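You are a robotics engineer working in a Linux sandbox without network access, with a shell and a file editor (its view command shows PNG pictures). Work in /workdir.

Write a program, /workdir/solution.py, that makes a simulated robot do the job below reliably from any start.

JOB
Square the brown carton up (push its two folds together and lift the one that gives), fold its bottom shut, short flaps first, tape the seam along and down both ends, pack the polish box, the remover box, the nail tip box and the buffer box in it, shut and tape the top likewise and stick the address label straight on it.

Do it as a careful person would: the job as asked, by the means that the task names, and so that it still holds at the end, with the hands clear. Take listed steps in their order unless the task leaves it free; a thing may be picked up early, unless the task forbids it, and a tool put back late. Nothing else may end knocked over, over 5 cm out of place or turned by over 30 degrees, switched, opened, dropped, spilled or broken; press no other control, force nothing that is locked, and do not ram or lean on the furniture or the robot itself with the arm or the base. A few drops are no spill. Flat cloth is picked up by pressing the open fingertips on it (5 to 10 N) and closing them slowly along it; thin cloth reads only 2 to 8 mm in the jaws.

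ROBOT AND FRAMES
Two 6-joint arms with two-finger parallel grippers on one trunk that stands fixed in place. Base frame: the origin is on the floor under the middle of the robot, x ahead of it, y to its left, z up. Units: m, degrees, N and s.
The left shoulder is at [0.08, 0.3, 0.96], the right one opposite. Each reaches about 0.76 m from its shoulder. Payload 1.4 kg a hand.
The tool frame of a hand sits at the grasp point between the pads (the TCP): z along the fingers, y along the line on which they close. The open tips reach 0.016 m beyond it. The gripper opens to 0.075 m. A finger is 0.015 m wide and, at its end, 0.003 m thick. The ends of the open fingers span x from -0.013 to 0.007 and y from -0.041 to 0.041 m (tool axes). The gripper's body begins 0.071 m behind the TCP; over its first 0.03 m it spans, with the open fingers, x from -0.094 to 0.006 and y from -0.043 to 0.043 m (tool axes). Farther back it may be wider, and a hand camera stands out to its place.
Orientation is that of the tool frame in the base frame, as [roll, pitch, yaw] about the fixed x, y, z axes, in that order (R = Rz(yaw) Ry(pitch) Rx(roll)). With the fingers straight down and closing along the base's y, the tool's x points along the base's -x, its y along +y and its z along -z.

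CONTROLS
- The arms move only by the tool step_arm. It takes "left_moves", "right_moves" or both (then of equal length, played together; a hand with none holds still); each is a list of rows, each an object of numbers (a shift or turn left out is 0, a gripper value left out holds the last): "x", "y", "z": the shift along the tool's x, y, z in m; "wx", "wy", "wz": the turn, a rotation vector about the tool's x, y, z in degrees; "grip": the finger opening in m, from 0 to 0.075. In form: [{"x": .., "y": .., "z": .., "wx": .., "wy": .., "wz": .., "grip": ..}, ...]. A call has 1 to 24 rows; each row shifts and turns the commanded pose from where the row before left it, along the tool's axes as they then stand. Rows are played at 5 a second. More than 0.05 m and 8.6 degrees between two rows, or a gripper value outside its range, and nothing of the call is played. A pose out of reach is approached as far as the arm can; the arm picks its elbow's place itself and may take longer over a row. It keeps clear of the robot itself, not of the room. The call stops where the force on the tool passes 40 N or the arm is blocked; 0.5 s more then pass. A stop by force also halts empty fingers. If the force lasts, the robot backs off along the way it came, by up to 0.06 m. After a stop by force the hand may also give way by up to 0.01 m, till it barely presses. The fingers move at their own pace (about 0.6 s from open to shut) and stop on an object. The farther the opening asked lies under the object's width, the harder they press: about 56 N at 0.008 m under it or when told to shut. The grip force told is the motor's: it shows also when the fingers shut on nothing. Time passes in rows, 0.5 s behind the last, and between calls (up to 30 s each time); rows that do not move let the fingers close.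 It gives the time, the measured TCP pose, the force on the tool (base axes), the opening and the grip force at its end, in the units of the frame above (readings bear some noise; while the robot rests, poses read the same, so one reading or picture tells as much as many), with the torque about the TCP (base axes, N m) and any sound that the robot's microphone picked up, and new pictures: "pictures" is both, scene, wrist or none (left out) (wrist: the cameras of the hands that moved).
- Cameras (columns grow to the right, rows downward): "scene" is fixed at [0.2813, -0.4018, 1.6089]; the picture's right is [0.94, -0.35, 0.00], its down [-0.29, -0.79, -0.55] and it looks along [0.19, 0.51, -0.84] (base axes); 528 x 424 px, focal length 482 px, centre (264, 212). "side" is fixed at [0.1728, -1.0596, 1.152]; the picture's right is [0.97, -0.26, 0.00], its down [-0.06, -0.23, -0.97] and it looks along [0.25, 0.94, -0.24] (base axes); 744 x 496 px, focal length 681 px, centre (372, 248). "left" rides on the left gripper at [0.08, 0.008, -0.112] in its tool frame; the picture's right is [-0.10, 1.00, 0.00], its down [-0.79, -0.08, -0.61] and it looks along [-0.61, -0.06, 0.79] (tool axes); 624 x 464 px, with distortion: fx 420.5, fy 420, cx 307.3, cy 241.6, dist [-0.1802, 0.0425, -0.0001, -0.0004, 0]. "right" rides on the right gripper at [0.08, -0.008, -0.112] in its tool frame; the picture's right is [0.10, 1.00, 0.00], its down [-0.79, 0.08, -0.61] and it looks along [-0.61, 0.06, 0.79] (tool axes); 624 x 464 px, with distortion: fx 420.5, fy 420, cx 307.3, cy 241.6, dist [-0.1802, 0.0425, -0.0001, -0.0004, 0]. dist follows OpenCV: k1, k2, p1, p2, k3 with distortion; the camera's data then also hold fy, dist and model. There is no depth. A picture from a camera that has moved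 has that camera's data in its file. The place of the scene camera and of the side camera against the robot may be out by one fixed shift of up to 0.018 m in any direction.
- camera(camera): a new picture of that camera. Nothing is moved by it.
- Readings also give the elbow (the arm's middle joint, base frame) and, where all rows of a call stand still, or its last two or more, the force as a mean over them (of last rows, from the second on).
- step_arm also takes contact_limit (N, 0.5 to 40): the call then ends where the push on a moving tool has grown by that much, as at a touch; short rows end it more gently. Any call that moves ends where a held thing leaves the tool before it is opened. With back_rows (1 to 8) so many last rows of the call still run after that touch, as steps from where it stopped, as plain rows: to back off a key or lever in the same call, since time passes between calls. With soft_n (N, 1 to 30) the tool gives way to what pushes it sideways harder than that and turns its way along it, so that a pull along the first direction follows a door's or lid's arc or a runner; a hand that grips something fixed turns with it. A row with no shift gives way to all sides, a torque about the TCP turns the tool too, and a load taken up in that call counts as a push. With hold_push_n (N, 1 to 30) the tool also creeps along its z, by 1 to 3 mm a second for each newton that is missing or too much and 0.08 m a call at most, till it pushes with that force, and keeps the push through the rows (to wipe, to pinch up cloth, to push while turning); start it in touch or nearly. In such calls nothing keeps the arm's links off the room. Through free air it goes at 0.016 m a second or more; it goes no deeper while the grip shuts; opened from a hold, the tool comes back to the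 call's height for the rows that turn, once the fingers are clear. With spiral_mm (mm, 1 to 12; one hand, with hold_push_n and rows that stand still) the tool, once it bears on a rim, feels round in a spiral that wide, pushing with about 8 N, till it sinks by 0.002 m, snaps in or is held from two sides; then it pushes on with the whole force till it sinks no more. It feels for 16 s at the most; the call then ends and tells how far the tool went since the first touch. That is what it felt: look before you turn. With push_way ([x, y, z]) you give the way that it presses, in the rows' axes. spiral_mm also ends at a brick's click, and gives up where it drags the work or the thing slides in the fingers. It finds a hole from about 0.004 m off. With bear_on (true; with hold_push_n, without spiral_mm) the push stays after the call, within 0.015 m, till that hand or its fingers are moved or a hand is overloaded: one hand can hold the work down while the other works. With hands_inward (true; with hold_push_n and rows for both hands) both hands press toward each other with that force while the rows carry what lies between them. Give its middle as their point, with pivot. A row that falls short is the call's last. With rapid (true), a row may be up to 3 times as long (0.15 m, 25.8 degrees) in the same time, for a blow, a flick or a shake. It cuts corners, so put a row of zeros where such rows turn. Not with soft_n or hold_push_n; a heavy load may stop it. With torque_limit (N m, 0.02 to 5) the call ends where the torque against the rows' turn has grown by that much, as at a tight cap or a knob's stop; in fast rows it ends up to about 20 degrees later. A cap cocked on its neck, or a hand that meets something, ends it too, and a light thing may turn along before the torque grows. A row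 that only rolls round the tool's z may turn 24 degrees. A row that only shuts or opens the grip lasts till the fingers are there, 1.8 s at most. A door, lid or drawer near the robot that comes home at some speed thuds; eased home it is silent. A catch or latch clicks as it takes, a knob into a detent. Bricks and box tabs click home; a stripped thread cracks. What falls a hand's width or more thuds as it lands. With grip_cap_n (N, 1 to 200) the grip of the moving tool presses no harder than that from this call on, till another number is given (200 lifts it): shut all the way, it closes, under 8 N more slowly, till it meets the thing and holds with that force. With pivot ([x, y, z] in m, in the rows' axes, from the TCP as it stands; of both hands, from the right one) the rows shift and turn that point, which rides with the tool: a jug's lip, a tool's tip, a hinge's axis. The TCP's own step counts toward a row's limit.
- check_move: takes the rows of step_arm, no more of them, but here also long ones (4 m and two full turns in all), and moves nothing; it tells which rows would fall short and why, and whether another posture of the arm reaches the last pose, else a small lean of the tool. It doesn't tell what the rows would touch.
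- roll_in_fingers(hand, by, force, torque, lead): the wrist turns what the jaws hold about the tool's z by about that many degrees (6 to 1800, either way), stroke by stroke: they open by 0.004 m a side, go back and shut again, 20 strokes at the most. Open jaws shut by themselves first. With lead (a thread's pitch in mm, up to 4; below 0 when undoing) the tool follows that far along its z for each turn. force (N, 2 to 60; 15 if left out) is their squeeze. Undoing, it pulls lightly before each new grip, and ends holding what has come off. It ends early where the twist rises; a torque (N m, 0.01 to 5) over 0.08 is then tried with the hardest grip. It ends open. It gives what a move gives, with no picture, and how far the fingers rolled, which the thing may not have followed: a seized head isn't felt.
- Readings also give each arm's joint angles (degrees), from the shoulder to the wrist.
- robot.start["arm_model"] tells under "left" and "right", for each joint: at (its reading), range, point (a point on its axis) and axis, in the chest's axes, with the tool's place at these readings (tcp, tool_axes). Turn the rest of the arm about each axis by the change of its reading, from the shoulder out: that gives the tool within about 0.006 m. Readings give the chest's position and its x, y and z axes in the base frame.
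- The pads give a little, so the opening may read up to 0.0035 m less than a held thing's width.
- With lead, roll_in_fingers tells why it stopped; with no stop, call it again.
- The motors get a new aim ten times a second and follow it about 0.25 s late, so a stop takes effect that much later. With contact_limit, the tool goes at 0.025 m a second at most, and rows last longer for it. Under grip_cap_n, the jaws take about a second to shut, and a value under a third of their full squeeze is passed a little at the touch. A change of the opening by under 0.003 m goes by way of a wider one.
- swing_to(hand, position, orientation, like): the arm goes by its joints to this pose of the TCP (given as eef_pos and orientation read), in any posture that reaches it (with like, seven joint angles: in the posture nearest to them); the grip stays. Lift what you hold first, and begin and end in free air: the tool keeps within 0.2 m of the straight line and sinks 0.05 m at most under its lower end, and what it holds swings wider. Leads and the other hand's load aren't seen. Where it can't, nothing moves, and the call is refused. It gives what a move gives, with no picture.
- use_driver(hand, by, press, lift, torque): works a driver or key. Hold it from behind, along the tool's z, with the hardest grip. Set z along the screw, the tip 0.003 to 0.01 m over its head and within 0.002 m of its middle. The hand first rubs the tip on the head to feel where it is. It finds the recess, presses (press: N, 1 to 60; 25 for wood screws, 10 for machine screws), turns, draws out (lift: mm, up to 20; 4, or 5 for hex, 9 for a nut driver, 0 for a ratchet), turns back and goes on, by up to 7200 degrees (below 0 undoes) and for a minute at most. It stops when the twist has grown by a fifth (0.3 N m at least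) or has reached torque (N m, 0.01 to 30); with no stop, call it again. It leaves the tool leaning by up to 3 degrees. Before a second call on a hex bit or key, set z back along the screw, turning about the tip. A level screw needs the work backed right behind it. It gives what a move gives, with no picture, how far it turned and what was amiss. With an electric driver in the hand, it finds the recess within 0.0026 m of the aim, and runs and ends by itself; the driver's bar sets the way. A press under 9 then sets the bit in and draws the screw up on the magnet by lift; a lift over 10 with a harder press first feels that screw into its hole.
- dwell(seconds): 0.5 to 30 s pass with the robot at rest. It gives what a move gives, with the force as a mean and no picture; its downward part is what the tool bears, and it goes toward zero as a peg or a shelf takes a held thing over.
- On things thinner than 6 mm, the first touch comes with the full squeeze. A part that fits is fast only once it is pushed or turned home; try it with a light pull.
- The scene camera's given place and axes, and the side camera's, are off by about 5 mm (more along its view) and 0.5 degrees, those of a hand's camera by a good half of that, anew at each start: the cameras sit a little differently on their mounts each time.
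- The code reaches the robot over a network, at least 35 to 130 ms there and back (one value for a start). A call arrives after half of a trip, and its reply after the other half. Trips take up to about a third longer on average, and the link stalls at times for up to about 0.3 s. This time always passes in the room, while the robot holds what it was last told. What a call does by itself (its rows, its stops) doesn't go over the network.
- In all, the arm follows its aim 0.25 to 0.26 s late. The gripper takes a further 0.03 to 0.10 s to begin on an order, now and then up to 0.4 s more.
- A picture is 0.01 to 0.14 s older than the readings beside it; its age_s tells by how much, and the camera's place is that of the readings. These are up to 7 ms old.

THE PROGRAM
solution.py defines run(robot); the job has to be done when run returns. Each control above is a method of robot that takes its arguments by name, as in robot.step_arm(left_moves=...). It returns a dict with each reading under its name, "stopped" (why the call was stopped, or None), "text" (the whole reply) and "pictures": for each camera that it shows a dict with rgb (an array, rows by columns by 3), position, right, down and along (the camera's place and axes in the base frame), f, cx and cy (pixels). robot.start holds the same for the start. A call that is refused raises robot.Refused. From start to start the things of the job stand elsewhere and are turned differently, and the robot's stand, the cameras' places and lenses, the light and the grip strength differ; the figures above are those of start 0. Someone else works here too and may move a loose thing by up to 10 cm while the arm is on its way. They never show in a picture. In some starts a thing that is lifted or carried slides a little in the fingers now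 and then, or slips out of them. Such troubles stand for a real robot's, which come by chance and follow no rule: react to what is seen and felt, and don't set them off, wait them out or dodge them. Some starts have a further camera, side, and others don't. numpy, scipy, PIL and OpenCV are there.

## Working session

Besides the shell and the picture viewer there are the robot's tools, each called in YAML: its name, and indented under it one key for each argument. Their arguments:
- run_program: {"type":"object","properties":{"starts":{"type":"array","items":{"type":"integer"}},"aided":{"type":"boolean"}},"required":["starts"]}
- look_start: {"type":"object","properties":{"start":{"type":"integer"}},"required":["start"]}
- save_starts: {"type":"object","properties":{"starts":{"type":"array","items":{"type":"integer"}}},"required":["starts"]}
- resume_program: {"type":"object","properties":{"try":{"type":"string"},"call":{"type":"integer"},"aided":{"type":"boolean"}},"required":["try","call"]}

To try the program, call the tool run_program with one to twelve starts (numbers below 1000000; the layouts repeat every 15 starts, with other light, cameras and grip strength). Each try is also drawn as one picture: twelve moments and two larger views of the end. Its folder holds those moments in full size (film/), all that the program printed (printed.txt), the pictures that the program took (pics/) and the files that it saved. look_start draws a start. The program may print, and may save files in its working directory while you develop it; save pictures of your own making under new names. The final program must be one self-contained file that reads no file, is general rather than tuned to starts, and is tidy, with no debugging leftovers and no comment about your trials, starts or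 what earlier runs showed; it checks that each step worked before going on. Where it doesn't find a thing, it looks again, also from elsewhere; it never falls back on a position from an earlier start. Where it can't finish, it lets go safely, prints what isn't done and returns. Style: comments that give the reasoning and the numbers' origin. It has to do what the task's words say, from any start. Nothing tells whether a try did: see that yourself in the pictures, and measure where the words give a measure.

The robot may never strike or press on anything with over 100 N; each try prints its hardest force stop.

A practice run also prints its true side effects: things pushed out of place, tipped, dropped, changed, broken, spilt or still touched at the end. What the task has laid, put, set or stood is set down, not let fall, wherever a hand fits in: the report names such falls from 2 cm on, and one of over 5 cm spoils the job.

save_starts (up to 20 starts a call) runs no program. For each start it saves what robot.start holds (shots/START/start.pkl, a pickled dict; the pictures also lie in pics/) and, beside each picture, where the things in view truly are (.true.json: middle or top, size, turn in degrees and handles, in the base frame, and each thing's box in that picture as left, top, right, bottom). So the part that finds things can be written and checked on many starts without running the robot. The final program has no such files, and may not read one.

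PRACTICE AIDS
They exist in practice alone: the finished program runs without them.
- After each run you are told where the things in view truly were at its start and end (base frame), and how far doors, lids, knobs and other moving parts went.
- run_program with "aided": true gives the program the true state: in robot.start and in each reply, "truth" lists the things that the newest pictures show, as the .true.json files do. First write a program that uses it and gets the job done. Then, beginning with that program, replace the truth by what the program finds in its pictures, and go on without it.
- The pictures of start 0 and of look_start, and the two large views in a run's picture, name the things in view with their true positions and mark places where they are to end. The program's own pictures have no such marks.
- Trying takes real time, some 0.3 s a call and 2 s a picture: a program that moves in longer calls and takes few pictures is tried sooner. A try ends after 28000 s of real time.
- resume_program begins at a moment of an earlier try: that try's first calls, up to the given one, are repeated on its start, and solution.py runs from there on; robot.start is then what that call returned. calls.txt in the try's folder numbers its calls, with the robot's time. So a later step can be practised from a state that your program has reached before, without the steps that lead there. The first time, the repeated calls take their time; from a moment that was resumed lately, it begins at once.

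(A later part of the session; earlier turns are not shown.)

```bash
cd /workdir; wc -l src/*.py; cat src/i_label.py; cat src/z_run.py
```

```text
   274 src/a_geometry.py
   143 src/b_arms.py
   307 src/c_vision.py
   372 src/d_bench.py
   327 src/e_square.py
   149 src/f_close.py
   265 src/g_tape.py
   122 src/h_pack.py
   140 src/i_label.py
    44 src/z_run.py
  2143 total

    # ----- labelling

    def offering(self, heading, roll, yaw, x, dip, off=0.0):
        """The label's place on the carton, lengthwise, and the left hand with the label's far edge down on it.

        The place is so near an edge that the thick part of the lower finger stays beside the carton.
        """
        place = self.carton.rim @ level(x, -0.044 * sin(yaw) * cos(heading), yaw, CARD)
        tilt = turn(turn(UP, heading) @ Y, dip)
        held = pose((0, 0, off - (LABEL @ tilt.T)[:, 2].min()), tilt)
        return place, {"left": place @ held @ label_hold(heading, 0, roll)}

    def plan_offering(self, heading, roll):
        """The least cost of offering a label that is held so, and the further arguments of offering for it."""
        blocks, carton, plans = self.blocks(), Blocks(self.carton.parts()), []
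        for yaw in (-90, 90):
            how = yaw, math.copysign(0.034, -0.2 - cos(yaw + heading)), 7 + 4 * abs(sin(heading))
            plans.append((self.strain([self.offering(heading, roll, *how)[1]], blocks, carton, 0.01), how))
        return min(plans)

    def see_label(self):
        """The label on its feeder; if it isn't where it was, the board is sought anew."""
        for _ in range(3):
            label = self.places["label"]
            bearing = atan(*(label[:3, 3] - SHOULDER["left"])[1::-1])
            views = [self.look_at(label[:3, 3], {"left": bearing + aside}, 90, 0.28)[0] for aside in (-30, 30)]
            if self.find_label(label, views) > 0.5:
                return
            self.find_board(self.eyes.views("scene"), label[:3, 3])
        raise Trouble("the label was not found")

    def take_label(self):
        """Pinch the end that sticks out of the feeder, from its front or its side, and draw the label off."""
        arms = self.arms

        def way(heading, dip, roll):
            return [{"left": self.places["label"] @ pose(shift) @ label_hold(heading, dip, roll)}
                    for shift in (-0.03 * turn(UP, heading) @ X - 0.01 * X, (0, 0, 0), (-0.04, 0, 0.03))]

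        def plan():
            blocks = Blocks(sum((parts for name, parts in self.things.items() if name != "feeder"), self.carton.parts()))
            feeder, plans = Blocks(self.things["feeder"]), []
            for roll in (90, -90):  # the fingers' sloping edges must not point into the feeder
                for heading in np.linspace(roll / 2, -roll, 19):
                    later = self.plan_offering(heading, roll)[0] + (heading / 150) ** 2
                    plans += [(later + self.strain(way(heading, dip, roll), blocks, feeder, 0.03) + (dip / 30) ** 2,
                               (heading, dip, roll)) for dip in range(0, 31, 5)]
            return min(plans)[1]

        for _ in range(4):
            self.see_label()
            heading, _, roll = how = plan()
            self.travel(way(*how)[0], {"left": 0.03})
            found, match = self.refine(self.eyes.views("scene"), "white", [LABEL], self.places["label"])
            if match < 0.4 or distance(found, self.places["label"]) < 0.02:
                break
        arms.move(way(*how)[1], speed=0.04, rest=1)
        arms.shut("left")
        arms.move(way(*how)[2], speed=0.03)
        arms.load["left"] = apply(inv(label_hold(heading, 0, roll)), LABEL), 0.0, TIP
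        self.taken_from |= way(*how)[1]
        return heading, roll

    def label_off(self, place, above=0.0):
        """The label's pose in the frame of its place, as seen together with the carton; None if it isn't there.

        Held above the carton, it droops by an unknown angle.
        """
        views = self.look_at(place[:3, 3], {"right": yaw_of(self.carton.spot) + 50}, 105, 0.3, 26)
        on_rim, droop = inv(self.carton.rim) @ place, 12 * bool(above)

        def label(x):
            return [apply(level(*x[:3], place[2, 3] + above) @ pose(axes=spin((*x[3:], 0))), LABEL)]

        fit = Fit(views, "white", label, [*place[:2, 3], yaw_of(place), 0, 0], (0.02, 0.02, 15, droop, droop))
        views[0].hide(label(fit.values), 0.004)
        self.see_carton(views, shift=0.01)
        return inv(self.carton.rim @ on_rim) @ level(*fit.values[:3], place[2, 3]) if fit.match > 0.4 else None

    def line_up(self, how):
        """Hold the label just over its place and correct the hand until the label is seen to lie straight.

        Gives the stance that lays its far edge down, or None if the fingers are empty.
        """
        error = pose()

        def offered(off):
            place, stance = self.offering(*how, off)
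            return {"left": place @ inv(error) @ inv(place) @ stance["left"]}

        self.travel(offered(0.04))
        for _ in range(5):
            self.arms.move(offered(0.014), speed=0.04, rest=2)
            place = self.offering(*how)[0]
            off = self.label_off(place, 0.019)
            if off is None:
                return None
            if distance(place, self.offering(*how)[0]) < 0.005:  # else it is the carton that has moved
                error = error @ off
                if abs(yaw_of(off)) < 1 and distance(off, pose()) < 0.005:
                    break
        return offered(0.0)

    def stick_label(self):
        """The right hand pins the label down while the left one draws out from under it, then presses it on."""
        arms = self.arms

        def dabbing(x, y, heading, dip, force=0.0, off=0.0):
            """The right hand's fingers, a little apart so that the label can't swivel, on a point of it."""
            T = tip_pose(apply(place, (x, y, off)), self.carton.rim[:3, :3] @ hand_axes(heading, dip), APEX)
            return {"right": pushing("right", T, -force * UP, APEX)}

        for _ in range(3):
            self.park("right")
            heading, roll = self.take_label()
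            how = heading, roll, *self.plan_offering(heading, roll)[1]
            down = self.line_up(how)
            if down:
                break
            del arms.load["left"]
        else:
            raise Trouble("the label is not in the fingers")
        place, point = self.offering(*how)[0], (0.024 * cos(heading) + 0.008, 0.016 * sin(heading))
        right = self.choose(lambda *right: [down | dabbing(*point, *right)], (80, 50, 100), (50, 35, 70), opening=0.02)
        self.travel(dabbing(*point, *right, off=0.035), {"right": 0.02})
        arms.move(down, speed=0.02, rest=2)
        arms.move(dabbing(*point, *right, off=0.002), dabbing(*point, *right, 2), speed=0.03, rest=1)
        arms.move(grip={"left": 0.006}, rest=3)
        arms.move(dabbing(*point, *right, 5), rest=1)
        arms.move({"left": down["left"] @ pose(-0.04 * UP)}, speed=0.02)
        del arms.load["left"]
        self.park("left")
        for x, y in ((0, 0), (-0.032, -0.008), (-0.032, 0.008), (0.032, 0.008), (0.032, -0.008)):
            arms.move({"right": shifted(arms.at("right"), 0.012 * UP)}, dabbing(x, y, *right, off=0.012),
                      dabbing(x, y, *right), dabbing(x, y, *right, 10), speed=0.04, rest=2)
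        arms.move({"right": shifted(arms.at("right"), 0.04 * UP)})
        off = self.label_off(place)
        if off is None or abs(yaw_of(off)) > 5:
            raise Trouble("the label is not seen straight on the carton")

    # ----- ending

    def clear_hands(self):
        """Put down whatever is still held, and take both hands away from the work."""
        if "gun's place" in self.places and "gun" not in self.things:
            self.despite_slips(self.put_gun_back)
        self.lower_loads()
        self.park(*SIDE)

    def lower_loads(self):
        """Set a held box or label down where it was taken from."""
        for hand in list(self.arms.load):
            T = self.taken_from[hand]
            self.travel({hand: shifted(T, 0.05 * UP)})
            self.arms.move({hand: T}, rest=2)
            del self.arms.load[hand]
            self.arms.move(grip={hand: min(self.arms.opening(hand) + 0.015, 0.075)}, rest=3)
            self.arms.move({hand: T @ pose(-0.05 * UP)})


def run(robot):
    job = Job(robot)
    steps = [("find the things", job.survey),
             ("square the carton up", job.square_up),
             ("turn it bottom up", job.stand_bottom_up),
             ("fold the bottom shut", job.shut_flaps),
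             ("tape the bottom", job.tape_seam),
             ("turn it upright", job.stand_upright),
             ("pack the four boxes", job.pack),
             ("fold the top shut", job.shut_flaps),
             ("tape the top", job.tape_seam),
             ("stick the label on", job.stick_label)]
    try:
        try:
            while steps:
                steps[0][1]()
                del steps[0]
        except (Trouble, robot.Refused) as trouble:
            print(f"Stopped, as {trouble}. Not done: {', '.join(what for what, _ in steps)}.")
            job.back_off()
        job.clear_hands()
    except (Trouble, robot.Refused) as trouble:
        print(f"The hands could not be cleared, as {trouble}.")
```

```bash
cd /workdir; cat src/d_bench.py
```

```text
# ---------------------------------------------------------------------------------------------
# The bench: where everything is, and how the hands get about among it.
# ---------------------------------------------------------------------------------------------

def lack(value, wanted):
    """The cost of a margin that is less than wanted."""
    return 3 * max(0.0, 1 - value / wanted) ** 2


def leaning(lean, dip):
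    """Tool axes with the fingers' flat sides facing left and right, the wrist leant to the left."""
    return turn(X, -lean) @ hand_axes(0, dip)


def both(value):
    return dict.fromkeys(SIDE, value)


def wall_on_top(carton, views):
    """Whether the carton's top shows the pale colour of card in full light, not the rich one of its shaded inside."""
    corners = np.vstack(carton.parts())
    middle = vec(*(corners.min(axis=0) + corners.max(axis=0))[:2] / 2, corners[:, 2].max())
    grid = middle + [[(x, y, 0) for x in np.linspace(-0.05, 0.05, 15)] for y in np.linspace(-0.06, 0.06, 15)]
    seen = np.concatenate([view.sample(view.saturation, grid)[view.sample(view.clear, grid) > 0.9] for view in views])
    return np.sum(np.abs(seen - 0.42) < 0.12) > 0.68 * len(seen)


class Bench:
    def __init__(self, robot):
        self.arms = Arms(robot)
        self.eyes = Eyes(robot, self.arms)
        self.things = {"stand": STAND}  # cuboids to keep clear of, by name
        self.places = {}  # poses of the gun, the label and the boxes
        self.taken_from = {}  # by hand: its pose when it took the box or the label that it holds
        self.hold = None  # the right hand's pose in the gun's frame
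        self.carton = None
        self.edge = None  # x of the table's front edge

    # ----- planning

    def blocks(self, *but):
        return Blocks([part for name, parts in self.things.items() if name not in but for part in parts])

    def shape(self, hand, q, opening):
        """Balls round the fingers with what they hold, and round the rest of the arm."""
        T = chain(hand, q)[0]
        *fingers, body = hand_parts(T, opening)
        if hand in self.arms.load:
            fingers.append(apply(T, self.arms.load[hand][0]))
        return balls_of(np.vstack(fingers)), np.vstack([balls_of(body), arm_balls(hand, q)])

    def strain(self, stances, blocks, carton=None, opening=0.0):
        """How near the worst stance comes to joint limits and collisions; fingers may touch the carton."""
        costs = []
        for stance in stances:
            cost, shapes = 0.0, []
            for hand, T in stance.items():
                q = joints_for(hand, T)
                fingers, arm = self.shape(hand, np.clip(q, LOWEST, HIGHEST), opening)
                shapes.append(np.vstack([fingers, arm]))
                # A wrist at its stop only tilts the hand a little, so it is allowed more.
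                cost += sum(lack(room, 14) for room in np.minimum(q - LOWEST, HIGHEST - q) + (0, 0, 6, 4, 7, 4))
                cost += lack(blocks.gap(fingers), 0.01) + lack(blocks.gap(arm), 0.02)
                cost += lack((arm[:, 2] - arm[:, 3]).min() - TABLE, 0.02)
                cost += lack(carton.gap(arm), 0.012) if carton else 0.0
            costs.append(cost + (lack(apart(*shapes), 0.04) if len(shapes) == 2 else 0.0))
        return max(costs)

    def choose(self, stances, *ranges, opening=0.0):
        """The parameters, within ranges of (preferred, low, high), that make stances(...) easiest."""
        blocks, carton = self.blocks(), Blocks(self.carton.parts())
        how = search(lambda *how: self.strain(stances(*how), blocks, carton, opening), *ranges)
        if self.strain(stances(*how), blocks, carton, opening) > 30:
            raise Trouble("the hands can't get at the work")
        return how

    def crowding(self, carton, overhang=0.03):
        """How near the carton comes to other things, and what it stands on to the table's edge."""
        overhang = 0.03 + FLAP if carton.lying else overhang * (min(carton.lower) > 60)  # none on open flaps
        corners = np.array(carton.parts())
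        points = np.vstack([corners + share * (corners[:, np.arange(8) ^ 2] - corners) for share in (0, 0.33)])
        points = points.reshape(-1, 3)
        return (lack(self.blocks().gap(balls_of(points)), 0.018)
                + lack(points[:, 0].min() + overhang - self.edge, 0.035))

    def travel(self, goal, grip=None):
        """Take hands through free air; after a stop, once more by a new route and slowly."""
        try:
            self.follow(self.route_to(goal), grip or {}, 0.24)
        except Slip:
            raise
        except Trouble:
            self.follow(self.route_to(goal), grip or {}, 0.08)
        self.arms.settle(goal)

    def follow(self, stances, grip, speed):
        """The fingers open or shut halfway, where they are farthest from everything."""
        half = len(stances) // 2 * any(abs(self.arms.opening(hand) - opening) > 0.002 for hand, opening in grip.items())
        self.arms.move(*stances[:half], speed=speed)
        self.arms.move(*stances[half:], speed=speed, rest=2, grip=grip)

    def route_to(self, goal):
        """Stances along the shortest clear one of some routes, each of them straight in the joints."""
        arms = self.arms
        blocks = Blocks(sum(self.things.values(), [cuboid(0.15, 2, -2, 2, 0, TABLE)])
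                        + (self.carton.parts() if self.carton else []))

        def joints(hand, T, lift):
            return posture(hand, shifted(T, lift * UP))

        def route(rise, drop, by_park=False):
            stops = [[joints(hand, arms.at(hand), 0), joints(hand, arms.at(hand), rise), *[PARKED] * by_park,
                      joints(hand, T, drop), joints(hand, T, 0)] for hand, T in goal.items()]
            stops = np.array(stops).transpose(1, 0, 2)
            return np.vstack([stops[:1]] + [np.linspace(a, b, math.ceil(np.abs(b - a).max() / 6) + 1)[1:]
                                            for a, b in zip(stops, stops[1:])])

        def risk(way):
            gaps = []
            for angles in way:
                q = {hand: arms.joints(hand) for hand in SIDE} | dict(zip(goal, angles))
                shapes = {hand: np.vstack(self.shape(hand, q[hand], arms.opening(hand))) for hand in SIDE}
                gaps.append([blocks.gap(shapes[hand]) for hand in goal] + [apart(*shapes.values())])
            gaps, steps = np.array(gaps), 0.004 * np.arange(len(way))[:, None]
            # Near its ends a route can be no clearer than they are.
            wanted = np.minimum(0.035, np.minimum(gaps[0] + steps, gaps[-1] + steps[::-1]))
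            return np.maximum(wanted - gaps - 0.004, 0).max() + 0.0003 * len(way)

        lifts = (0.0, 0.06, 0.14, 0.24)
        way = min([route(rise, drop) for rise in lifts for drop in lifts] + [route(0.1, 0.1, True)], key=risk)
        return [{hand: chain(hand, q)[0] for hand, q in zip(goal, angles)} for angles in way[1:]]

    def park(self, *hands):
        self.travel({hand: chain(hand, PARKED)[0] for hand in hands})

    def back_off(self):
        """After a mishap: empty hands let go of the card and draw back; a loaded one rises."""
        arms = self.arms
        arms.move({hand: arms.at(hand) for hand in SIDE}, rest=3,
                  grip={hand: min(arms.opening(hand) + 0.012, 0.075) for hand in SIDE
                        if hand not in arms.load and arms.opening(hand) > 0.0012})
        drawn = {hand: arms.at(hand) @ pose(-0.055 * UP * (hand not in arms.load)) for hand in SIDE}
        arms.move(drawn, {hand: shifted(T, 0.03 * UP) for hand, T in drawn.items()})

    def look_at(self, target, headings, dip=82, away=0.36, gaze=30, opening=0.075):
        """Aim the cameras of the hands named in headings at a point, and take their views.

        gaze is the line of sight's angle to the fingers; beyond 32 degrees they are in its way.
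        """
        blocks, stance = self.blocks(), {hand: self.arms.at(hand) for hand in SIDE if hand not in headings}
        carton = Blocks(self.carton.parts())
        for hand, wish in headings.items():
            aside = 0.03 * SIDE[hand] * Y * (len(headings) - 1)  # two hands each keep to their side

            def aimed(heading, pitch, roll, far):
                axes = hand_axes(heading, pitch, roll)
                return {hand: tip_pose(target + aside - far * axes @ (-sin(gaze), 0, cos(gaze)), axes, EYE)}

            def cost(*how):
                sight = balls_of(np.linspace(apply(aimed(*how)[hand], EYE), target, 6)[1:4], 0.03)
                return self.strain([stance | aimed(*how)], blocks, carton, 0.075) + lack(blocks.gap(sight), 0.05)

            stance |= aimed(*search(cost, (wish, wish - 40, wish + 40), (dip, dip - 40, dip + 30), (0, -30, 30),
                                    (away, away - 0.06, away + 0.1)))
        self.travel({hand: stance[hand] for hand in headings}, dict.fromkeys(headings, opening))
        return self.eyes.views(*headings)

    # ----- finding things

    def find_flat_carton(self):
        """Roughly, anywhere on the table: by the fixed cameras, else by the hands' from two places."""
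        for swing in (None, 25, 50):
            if swing:
                self.travel({hand: chain(hand, PARKED + vec(swing, 0, 0, 0, 0, 0))[0] for hand in SIDE})
            views = self.eyes.views(*(SIDE if swing else self.eyes.fixed))
            spot = locate(views, "card", (HEIGHT + 2 * FLAP, LENGTH + WIDTH), (0.4, 0, TABLE), 0.4,
                          range(-60, 61, 4))
            if spot is not None:
                self.carton = Carton(*spot[:2, 3], yaw_of(spot), 2, lying=True)
                return self.fit_carton(views)
        raise Trouble("the flat carton was not found")

    def fit_carton(self, views, corner=0, flaps=0, shift=0.03):
        """Bring self.carton up to date; the arguments tell how unsure its shape is. Gives the match."""
        old = self.carton
        legs = 5 * (not old.lying and min(old.lower) < 60)  # it sways when it stands on open flaps
        fit = Fit(views, "card", lambda values: Carton(*values, lying=old.lying).parts(), old.values,
                  [shift, shift, 300 * shift, corner, *np.broadcast_to(flaps, 4), legs, 0, legs, 0])
        if fit.match > 0.6:
            self.carton = Carton(*fit.values, lying=old.lying)
        return fit.match

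    def carton_views(self):
        yaw = yaw_of(self.carton.spot)
        middle = np.vstack(self.carton.parts()).mean(axis=0)
        views = self.look_at(middle, {hand: yaw - 55 * s for hand, s in SIDE.items() if hand not in self.arms.load}, away=0.4)
        return views + self.eyes.views("scene")

    def see_carton(self, views=None, or_else=(), **unsure):
        """Fit the carton in the given views or in new ones; if it isn't where it was, seek it.

        or_else lists other states that it may be in.
        """
        if views and self.fit_carton(views, **unsure) > 0.8:
            return
        states = [self.carton, *or_else]
        for attempt in range(4):
            views, found = self.carton_views(), []
            for state in states:
                size = np.ptp(apply(inv(state.spot), np.vstack(state.parts())), axis=0)[:2]
                spot = locate(views, "card", size, state.frame[:3, 3], 0.3,
                              yaw_of(state.spot) + np.arange(-45, 46, 5)) if attempt == 1 else None
                self.carton = state if spot is None else state.at(spot)
                found.append((self.fit_carton(views, **unsure), self.carton))
            # Lying and standing, it has nearly the same outline.
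            match, self.carton = max(found, key=lambda fit: fit[0] + 0.3 * (fit[1].lying == wall_on_top(fit[1], views)))
            if match > 0.8 - 0.03 * attempt and attempt != 1:
                return
            if attempt:
                states = [state.at(self.carton.spot) for state in states]
        raise Trouble("the carton does not look as it should")

    def sighting(self, view, spread):
        """The flat carton's pose in a camera's frame, and the Fit that gave it."""
        spot, parts = self.carton.spot, self.carton.at(level(0, 0, 0)).parts()
        view.clear *= cv2.erode(np.uint8(view.value > 0.42), np.ones((5, 5)))  # its dark cut edges can't be told from shade

        def placed(x):
            return spot @ pose(x[:3], spin(x[3:]))

        fit = Fit([view], "card", lambda x: [apply(placed(x), part - TABLE * UP) for part in parts], np.zeros(6), spread)
        return inv(view.T) @ placed(fit.values), fit

    def calibrate(self):
        """Find the joints' offsets and the cameras' mounts that make all views of the flat carton agree."""
        arms, eyes, shots, tips = self.arms, self.eyes, [], {}
        middle = self.carton.spot[:3, 3]
        for hand, s in SIDE.items():
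            bearing, views = atan(*(middle - SHOULDER[hand])[1::-1]), []
            for heading, dip in ((70, 100), (45, 62), (0, 105), (-10, 58), (-50, 68), (-70, 100)):
                views += self.look_at(middle, {hand: bearing + s * heading}, dip, opening=0.0)
                shots.append((hand, arms.joints(hand), views[-1]))
            tips[hand] = fingertip_in(views, apply(arms.at(hand), APEX))
            self.park(hand)
        # How far the joints (degrees) and a camera's mount (m, degrees) are commonly off.
        usual = vec(0.4, 0.4, 0.5, 2.5, 1.6, 2.6, 0.003, 0.003, 0.003, 0.3, 0.3, 0.3)

        def corrected(x):
            return {hand: (error[:6], eyes.mount[hand] @ pose(error[6:9], spin(error[9:])))
                    for hand, error in zip(SIDE, x[3:].reshape(2, -1) * usual)}

        def camera(hand, q, better):
            offset, mount = better[hand]
            return shifted(chain(hand, q + offset)[0] @ mount, misplacement(hand, offset))

        def misfit(x, sights):
            spot, better, terms = level(*x[:3]), corrected(x), []
            for hand, q, seen, weight in sights:
                found = camera(hand, q, better) @ seen
                terms.append(weight @ [*apply(inv(spot), found[:3, 3]), *twist(spot, found)])
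            for hand, (_, mount) in better.items():  # the fingertip is seen to within 0.003 radians
                apex = apply(inv(mount), APEX)
                terms.append((apex[:2] / apex[2] - tips[hand]) / 0.003)
            return np.concatenate([x[3:]] + [term / (1 + term @ term / 12) ** 0.35 for term in terms])  # strays count less

        x = vec(*self.carton.values[:3], *np.zeros(2 * len(usual)))
        for _ in range(2):  # a sighting leans toward its guess, so they are all made again from better ones
            sights = []
            for hand, q, view in shots:
                view.T = camera(hand, q, corrected(x))
                seen, fit = self.sighting(view, [0.04] * 3 + [6] * 3)
                if fit.match > 0.75:  # beside the fit's own error, play in the joints: 1 mm, 0.2 degrees
                    noise = 0.3 * fit.covariance + np.diag([0.001] * 3 + [0.2] * 3) ** 2
                    sights.append((hand, q, seen, np.linalg.cholesky(np.linalg.inv(noise)).T))
            x = least_squares(misfit, x, x_scale="jac", args=(sights,)).x
            self.carton = self.carton.at(level(*x[:3]))
        return self.carton.spot, corrected(x)

    def survey(self):
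        """Calibrate on the flat carton, again if it was moved meanwhile, and find everything else."""
        self.arms.move(grip=both(0.0), rest=1)
        self.park(*SIDE)
        self.find_flat_carton()
        for _ in range(3):
            before = self.carton.spot
            spot, better = self.calibrate()
            self.find_flat_carton()
            if distance(before, self.carton.spot) < 0.005:
                break
        self.carton = self.carton.at(spot)
        for hand, (offset, mount) in better.items():
            self.arms.correct(hand, offset)
            self.eyes.mount[hand] = mount
        views = self.eyes.views(*self.eyes.fixed)
        for camera, view in zip(self.eyes.fixed, views):
            seen, fit = self.sighting(view, [0.015] * 3 + [0.5, 0.5, 1])
            if fit.match > 0.6:
                view.T = self.eyes.mount[camera] = spot @ inv(seen)
        # The boxes are for the left hand and the gun for the right: seek each on that side.
        self.find_board(views, spot[:3, 3] + 0.37 * Y)
        self.find_gun(spot[:3, 3] + (-0.05, -0.3, 0), 0.3)
        # The gun's board lies 0.03 from the table's edge; the leaflet stands 0.38 or more behind
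        # that edge, 0.27 high and leaning back.
        self.edge = self.things["gun board"][0][:, 0].mean() - 0.2
        foot = pose((self.edge + 0.385, spot[1, 3], TABLE), turn(Y, 15))
        self.things["leaflet"] = [apply(foot, cuboid(0, 0.1, -0.28, 0.22, -0.05, 0.28))]

    def seek(self, hand, colour, parts, near, reach, views=(), match=0.6):
        """The level pose of a thing whose first part is a cuboid round its origin, at the height of near.

        It is sought in the given views, then in that hand's from one place after another.
        """
        size = np.ptp(parts[0], axis=0)[:2]
        for heading, aside in ((None, 0), (0, 0), (-45, 0), (45, 0), (20, 0.15), (-20, -0.15), (10, 0)):
            if heading is not None:
                bearing = atan(*(near - SHOULDER[hand])[1::-1])
                views = self.look_at(near + aside * Y, {hand: bearing + heading}, 100, 0.4, 22)
            spot = locate(views, colour, size, near, reach, range(-90, 90, 5)) if views else None
            if spot is not None:
                spot, quality = max((self.refine(views, colour, parts, spot @ level(0, 0, end, 0))
                                     for end in (0, 180)[:len(parts)]), key=lambda found: found[1])
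                if quality > match:
                    return spot
                near = spot[:3, 3]
        raise Trouble(f"nothing {colour} of the right size was found")

    @staticmethod
    def refine(views, colour, parts, spot):
        """The level pose near spot at which the parts best cover a colour, and how well all of them show."""
        def placed(x):
            return level(*x, spot[2, 3])

        fit = Fit(views, colour, lambda x: [apply(placed(x), part) for part in parts],
                  [*spot[:2, 3], yaw_of(spot)], (0.02, 0.02, 15))
        spot = placed(fit.values)
        seen = min(max(view.sample(view.clear, apply(spot, part)[None]).mean() for view in views) for part in parts)
        return spot, fit.match * min(1.0, 0.1 + 1.5 * seen)

    def find_board(self, views, near):
        """The green board, and on it the four boxes and the label's feeder."""
        board, views = self.seek("left", "green", [GREEN_BOARD], near, 0.3, views[:1], 0), []
        for heading in (-35, 35):
            views += self.look_at(board[:3, 3], {"left": heading}, 105, 0.44, 26)
            board = self.seek("left", "green", [GREEN_BOARD], board[:3, 3], 0.15, views, 0)
        for name in BOXES:
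            self.find_box(name, board[:3, 3], 0.3, views)
        if np.median([apply(inv(board), self.places[name][:3, 3])[0] for name in BOXES]) > 0:
            board = board @ level(0, 0, 180, 0)  # the feeder is on the half without the boxes
        self.things["green board"] = [apply(board, GREEN_BOARD)]
        self.find_label(board @ pose(LABEL_ON_BOARD), views)

    def find_box(self, name, near, reach, views=(), hand="left"):
        colour, (_, _, height) = BOXES[name]
        board = Blocks(self.things.get("green board", [cuboid(-2, 2, -2, 2, 0, 1)]))
        floor = BOARD if board.gap(balls_of([(*near[:2], TABLE)])) < 0 else TABLE
        self.places[name] = self.seek(hand, colour, [box_shape(name)], vec(*near[:2], floor + height / 2), reach, views)
        self.things[name] = [apply(self.places[name], box_shape(name))]

    def find_label(self, spot, views):
        self.places["label"], match = self.refine(views, "white", [LABEL], spot)
        self.things["feeder"] = [apply(self.places["label"], FEEDER)]
        return match

    def find_gun(self, near, reach, views=()):
        """By its red parts: the handle and the hub of the roll."""
        gun = self.places["gun"] = self.seek("right", "red", [HANDLE, HUB], vec(*near[:2], BOARD + GUN_HALF), reach, views)
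        self.things.setdefault("gun board", [apply(gun, GUN_BOARD)])
        self.things["gun"] = [apply(gun, part) for part in (
            HANDLE, cuboid(0.09, 0.194, -0.023, 0.081, -GUN_HALF, GUN_HALF),
            cuboid(0.19, 0.25, -0.045, 0.03, -GUN_HALF, GUN_HALF))]
```

```bash
cd /workdir; cat src/b_arms.py; cat dev/dry.py; cat dev/dry.sh; ls /tmp/d*.py
```

```text
def pushing(hand, T, force, point=TIP):
    """The aim beyond T with which the soft arm, held up at T, exerts a force there."""
    q = posture(hand, T)
    return chain(hand, q + give(hand, q, force, point))[0] if np.any(force) else T


class Trouble(Exception):
    """A step did not work."""


class Slip(Trouble):
    """A hand lost what it held."""


class Arms:
    """Moves the hands. A stance is a dict of true tool poses by hand; a hand left out holds still."""

    def __init__(self, robot):
        SHOULDER.update(NOMINAL_SHOULDER)
        self.robot, self.reply = robot, robot.start
        self.offset = {hand: np.zeros(6) for hand in SIDE}  # true less read joint angles
        self.aim = {hand: self.read(hand) for hand in SIDE}  # rows count from the last aim
        self.rips = 0  # how often tape was heard coming off its roll
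        self.load = {}  # by hand: points round what it holds, their weight and where that acts

    def correct(self, hand, offset):
        shift = misplacement(hand, offset)
        self.offset[hand], self.aim[hand] = offset, shifted(self.aim[hand], shift)
        SHOULDER[hand] = NOMINAL_SHOULDER[hand] + shift

    def read(self, hand):
        axes = Rotation.from_euler("xyz", self.reply[hand + "_orientation"], degrees=True)
        return pose(self.reply[hand + "_eef_pos"] + SHOULDER[hand] - NOMINAL_SHOULDER[hand], axes.as_matrix())

    def joints(self, hand):
        return joints_for(hand, self.read(hand)) + self.offset[hand]

    def at(self, hand):
        return chain(hand, self.joints(hand))[0]

    def tip(self, hand, frame):
        return apply(inv(frame) @ self.at(hand), TIP)

    def opening(self, hand):
        return self.reply[hand + "_gripper_width"]

    def order(self, hand, T):
        """The aim, as the robot reads poses, that brings the tool truly to T or as near as it can.

        An aim beyond reach would be cut short unseen, and later rows would count from elsewhere.
        """
        q = posture(hand, T)
        if hand in self.load:
            _, weight, middle = self.load[hand]
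            q = q + give(hand, q, weight * UP, middle)
        return chain(hand, posture(hand, chain(hand, q - self.offset[hand])[0]))[0]

    def resting_aim(self, hand):
        """The aim with which a free hand would rest where it now is."""
        _, weight, middle = self.load.get(hand, (None, 0.0, TIP))
        return pushing(hand, self.read(hand), weight * UP, middle)

    def move(self, *stances, speed=0.06, rest=0, grip=None):
        """Go straight from stance to stance, set the openings in grip and rest for some rows."""
        last = {hand: self.aim[hand] for stance in (*stances, grip or {}) for hand in stance}
        aims = []
        for stance in stances:
            goal = {**last, **{hand: self.order(hand, T) for hand, T in stance.items()}}
            aims += self.between(last, goal, speed)
            last = goal
        aims += [last] * rest
        while aims:
            aims = self.between({hand: self.aim[hand] for hand in last}, aims[0], 0.25) + aims[1:]
            aims = aims[self.play(aims[:24], grip or {}):]

    def settle(self, stance):
        """A free hand that rests far off its aim has lost count of that aim: count anew from where it is."""
        for hand, T in stance.items():
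            aim = self.resting_aim(hand)
            if distance(aim, self.aim[hand]) > (0.02 if hand in self.load else 0.006):
                self.aim[hand] = aim
                self.move({hand: T}, rest=1)

    @staticmethod
    def between(start, goal, speed):
        """One aim a row, at five rows a second and within a row's limits."""
        shift, angle = min(speed / 5, 0.049), min(2 + 30 * speed, 8.5)
        count = max(math.ceil(max(distance(start[hand], T) / shift,
                                  np.linalg.norm(twist(start[hand], T)) / angle, 1) - 1e-6)
                    for hand, T in goal.items())
        return [{hand: blend(start[hand], T, i / count) for hand, T in goal.items()}
                for i in range(1, count + 1)]

    def play(self, aims, grip):
        """Play one call's worth of aims; gives how many of them are done with."""
        moves, held = {}, {hand: self.opening(hand) for hand in aims[0] if hand not in grip}
        for hand in aims[0]:
            rows = []
            for aim in aims:
                step = [*(inv(self.aim[hand]) @ aim[hand])[:3, 3], *twist(self.aim[hand], aim[hand])]
                rows.append({key: round(float(value), 6)
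                             for key, value in zip(("x", "y", "z", "wx", "wy", "wz"), step)})
                self.aim[hand] = aim[hand]
            if hand in grip:
                rows[0]["grip"] = float(grip[hand])
            moves[hand + "_moves"] = rows
        self.reply = self.robot.step_arm(**moves)
        self.rips += len(re.findall(r"\brip\b", self.reply["text"]))
        why = self.reply["stopped"]
        for hand in aims[0]:
            if why:  # a stop resets the aim
                self.aim[hand] = self.read(hand)
            elif hand + " hand out of reach" in self.reply["text"]:  # the aim stayed behind
                self.aim[hand] = self.resting_aim(hand)
            if self.reply[hand + "_joint angles"][3] < LOWEST[2] - 18:
                self.unlock_elbow(hand)
        if not why:
            return len(aims)
        row = re.search(r"row (\d+)", why)
        if "held thing left" not in why or not row:
            raise Trouble(why)
        for hand, opening in held.items():
            if self.opening(hand) < opening - 0.006:
                self.load.pop(hand, None)
                raise Slip(why)
        return int(row.group(1))  # the fingers did not fall shut: only a flap slid off one of them

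    def unlock_elbow(self, hand):
        """An elbow that has come straight does not come back by rows."""
        q = posture(hand, self.read(hand))
        T = chain(hand, q)[0]
        self.reply = self.robot.swing_to(
            hand=hand, like=np.insert(q, 2, 0).tolist(),
            position=(T[:3, 3] - SHOULDER[hand] + NOMINAL_SHOULDER[hand]).tolist(),
            orientation=Rotation.from_matrix(T[:3, :3]).as_euler("xyz", degrees=True).tolist())
        self.aim[hand] = T

    def shut(self, *hands, force=200):
        """Shut the fingers with at most that force; gives the opening that the first hand comes to."""
        self.reply = self.robot.step_arm(grip_cap_n=force, **{hand + "_moves": [{"grip": 0.0}] * 4 for hand in hands})
        return self.opening(hands[0])
"""dry.py 'steps' layouts... : planning costs with an ideal robot and no vision"""
exec(open('/workdir/dev/st.py').read())
import sys
def where():
    f=sys._getframe(2); out=[]
    while f:
        if isinstance(f.f_locals.get("self"),Bench) and f.f_code.co_name not in("<lambda>","<genexpr>","plan","approach","close_in","choose"): out.append(f.f_code.co_name+(':'+f.f_locals['hand'][0] if 'hand' in f.f_locals else '')+(':'+f.f_locals['name'][:3] if 'name' in f.f_locals else ''))
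        f=f.f_back
    return out[0] if out else ''
_search=search; OUT=[]; LAST=[]
_strain=Bench.strain
def strain(s,stances,blocks,carton=None,opening=0.0):
    LAST.append((stances,opening,carton)); del LAST[:-6]; return _strain(s,stances,blocks,carton,opening)
Bench.strain=strain
def search(cost,*r):
    p=_search(cost,*r); LAST.clear(); c=cost(*p)
    if c>LIM or where().split(':')[0] in SHOW:
        why='; '.join(sorted({e for st,o,k in LAST for x in st for e in explain(JOB,x,o,JOB.carton if k or 'pick' in where() or 'hand_over' in where() else None).split('; ') if e})) if c>LIM else ''
        OUT.append((where(),c,'  %s [%s] %.1f %s'%(where(),' '.join('%.3g'%round(v,3) for v in p),c,why[:150])))
    else: OUT.append((where(),c,None))
    return p
LIM=float(os.environ.get('LIM',1)); SHOW=os.environ.get('SHOW','').split(',')
class Dry(Job):
    def see_carton(s,*a,**k): pass
    def fit_carton(s,*a,**k): return 1
    def find_box(s,*a,**k): pass
    def find_gun(s,*a,**k): pass
    def is_inside(s,*a): return True
    def pinch(s,*a): pass
    def tip_over(s,f): Job.tip_over(s,0.)
    def expect(s,*a): pass
    def travel(s,goal,grip=None):
        for h,T in goal.items(): s.arms.aim[h]=s.arms.order(h,T)
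        s.arms.move(goal,grip=grip)
def dry(n):
    global JOB
    job=JOB=surveyed(n); job.__class__=Dry; job.eyes.views=lambda *a:[]
    job.arms.shut=lambda *h,**k: (job.arms.reply.update({h[0]+'_gripper_width':.044}),.044)[1]
    return job
def report(n,job):
    print('layout',n,'edge %.2f'%job.edge); i=0
    while i<len(OUT):
        pair=OUT[i][0].startswith(('pick','steady')); o=min(OUT[i:i+1+pair],key=lambda o:o[1]); i+=1+pair
        if o[2]: print(o[2])
    OUT.clear()
if __name__=='__main__':
  for n in map(int,sys.argv[2:]):
    job=dry(n)
    try: exec(sys.argv[1])
    except Trouble as t: OUT.append(('',9,'  TROUBLE %s'%t))
    report(n,job)
#!/bin/bash
cd /workdir; c="$1"; shift; a=(); b=(); i=0; for n in ${@:-$(seq 0 14)}; do if ((i++%2)); then b+=($n); else a+=($n); fi; done
python3 dev/dry.py "$c" ${a[@]} > /tmp/a0 & python3 dev/dry.py "$c" ${b[@]} > /tmp/a1; wait; cat /tmp/a0 /tmp/a1
/tmp/d1.py
/tmp/d2.py
```

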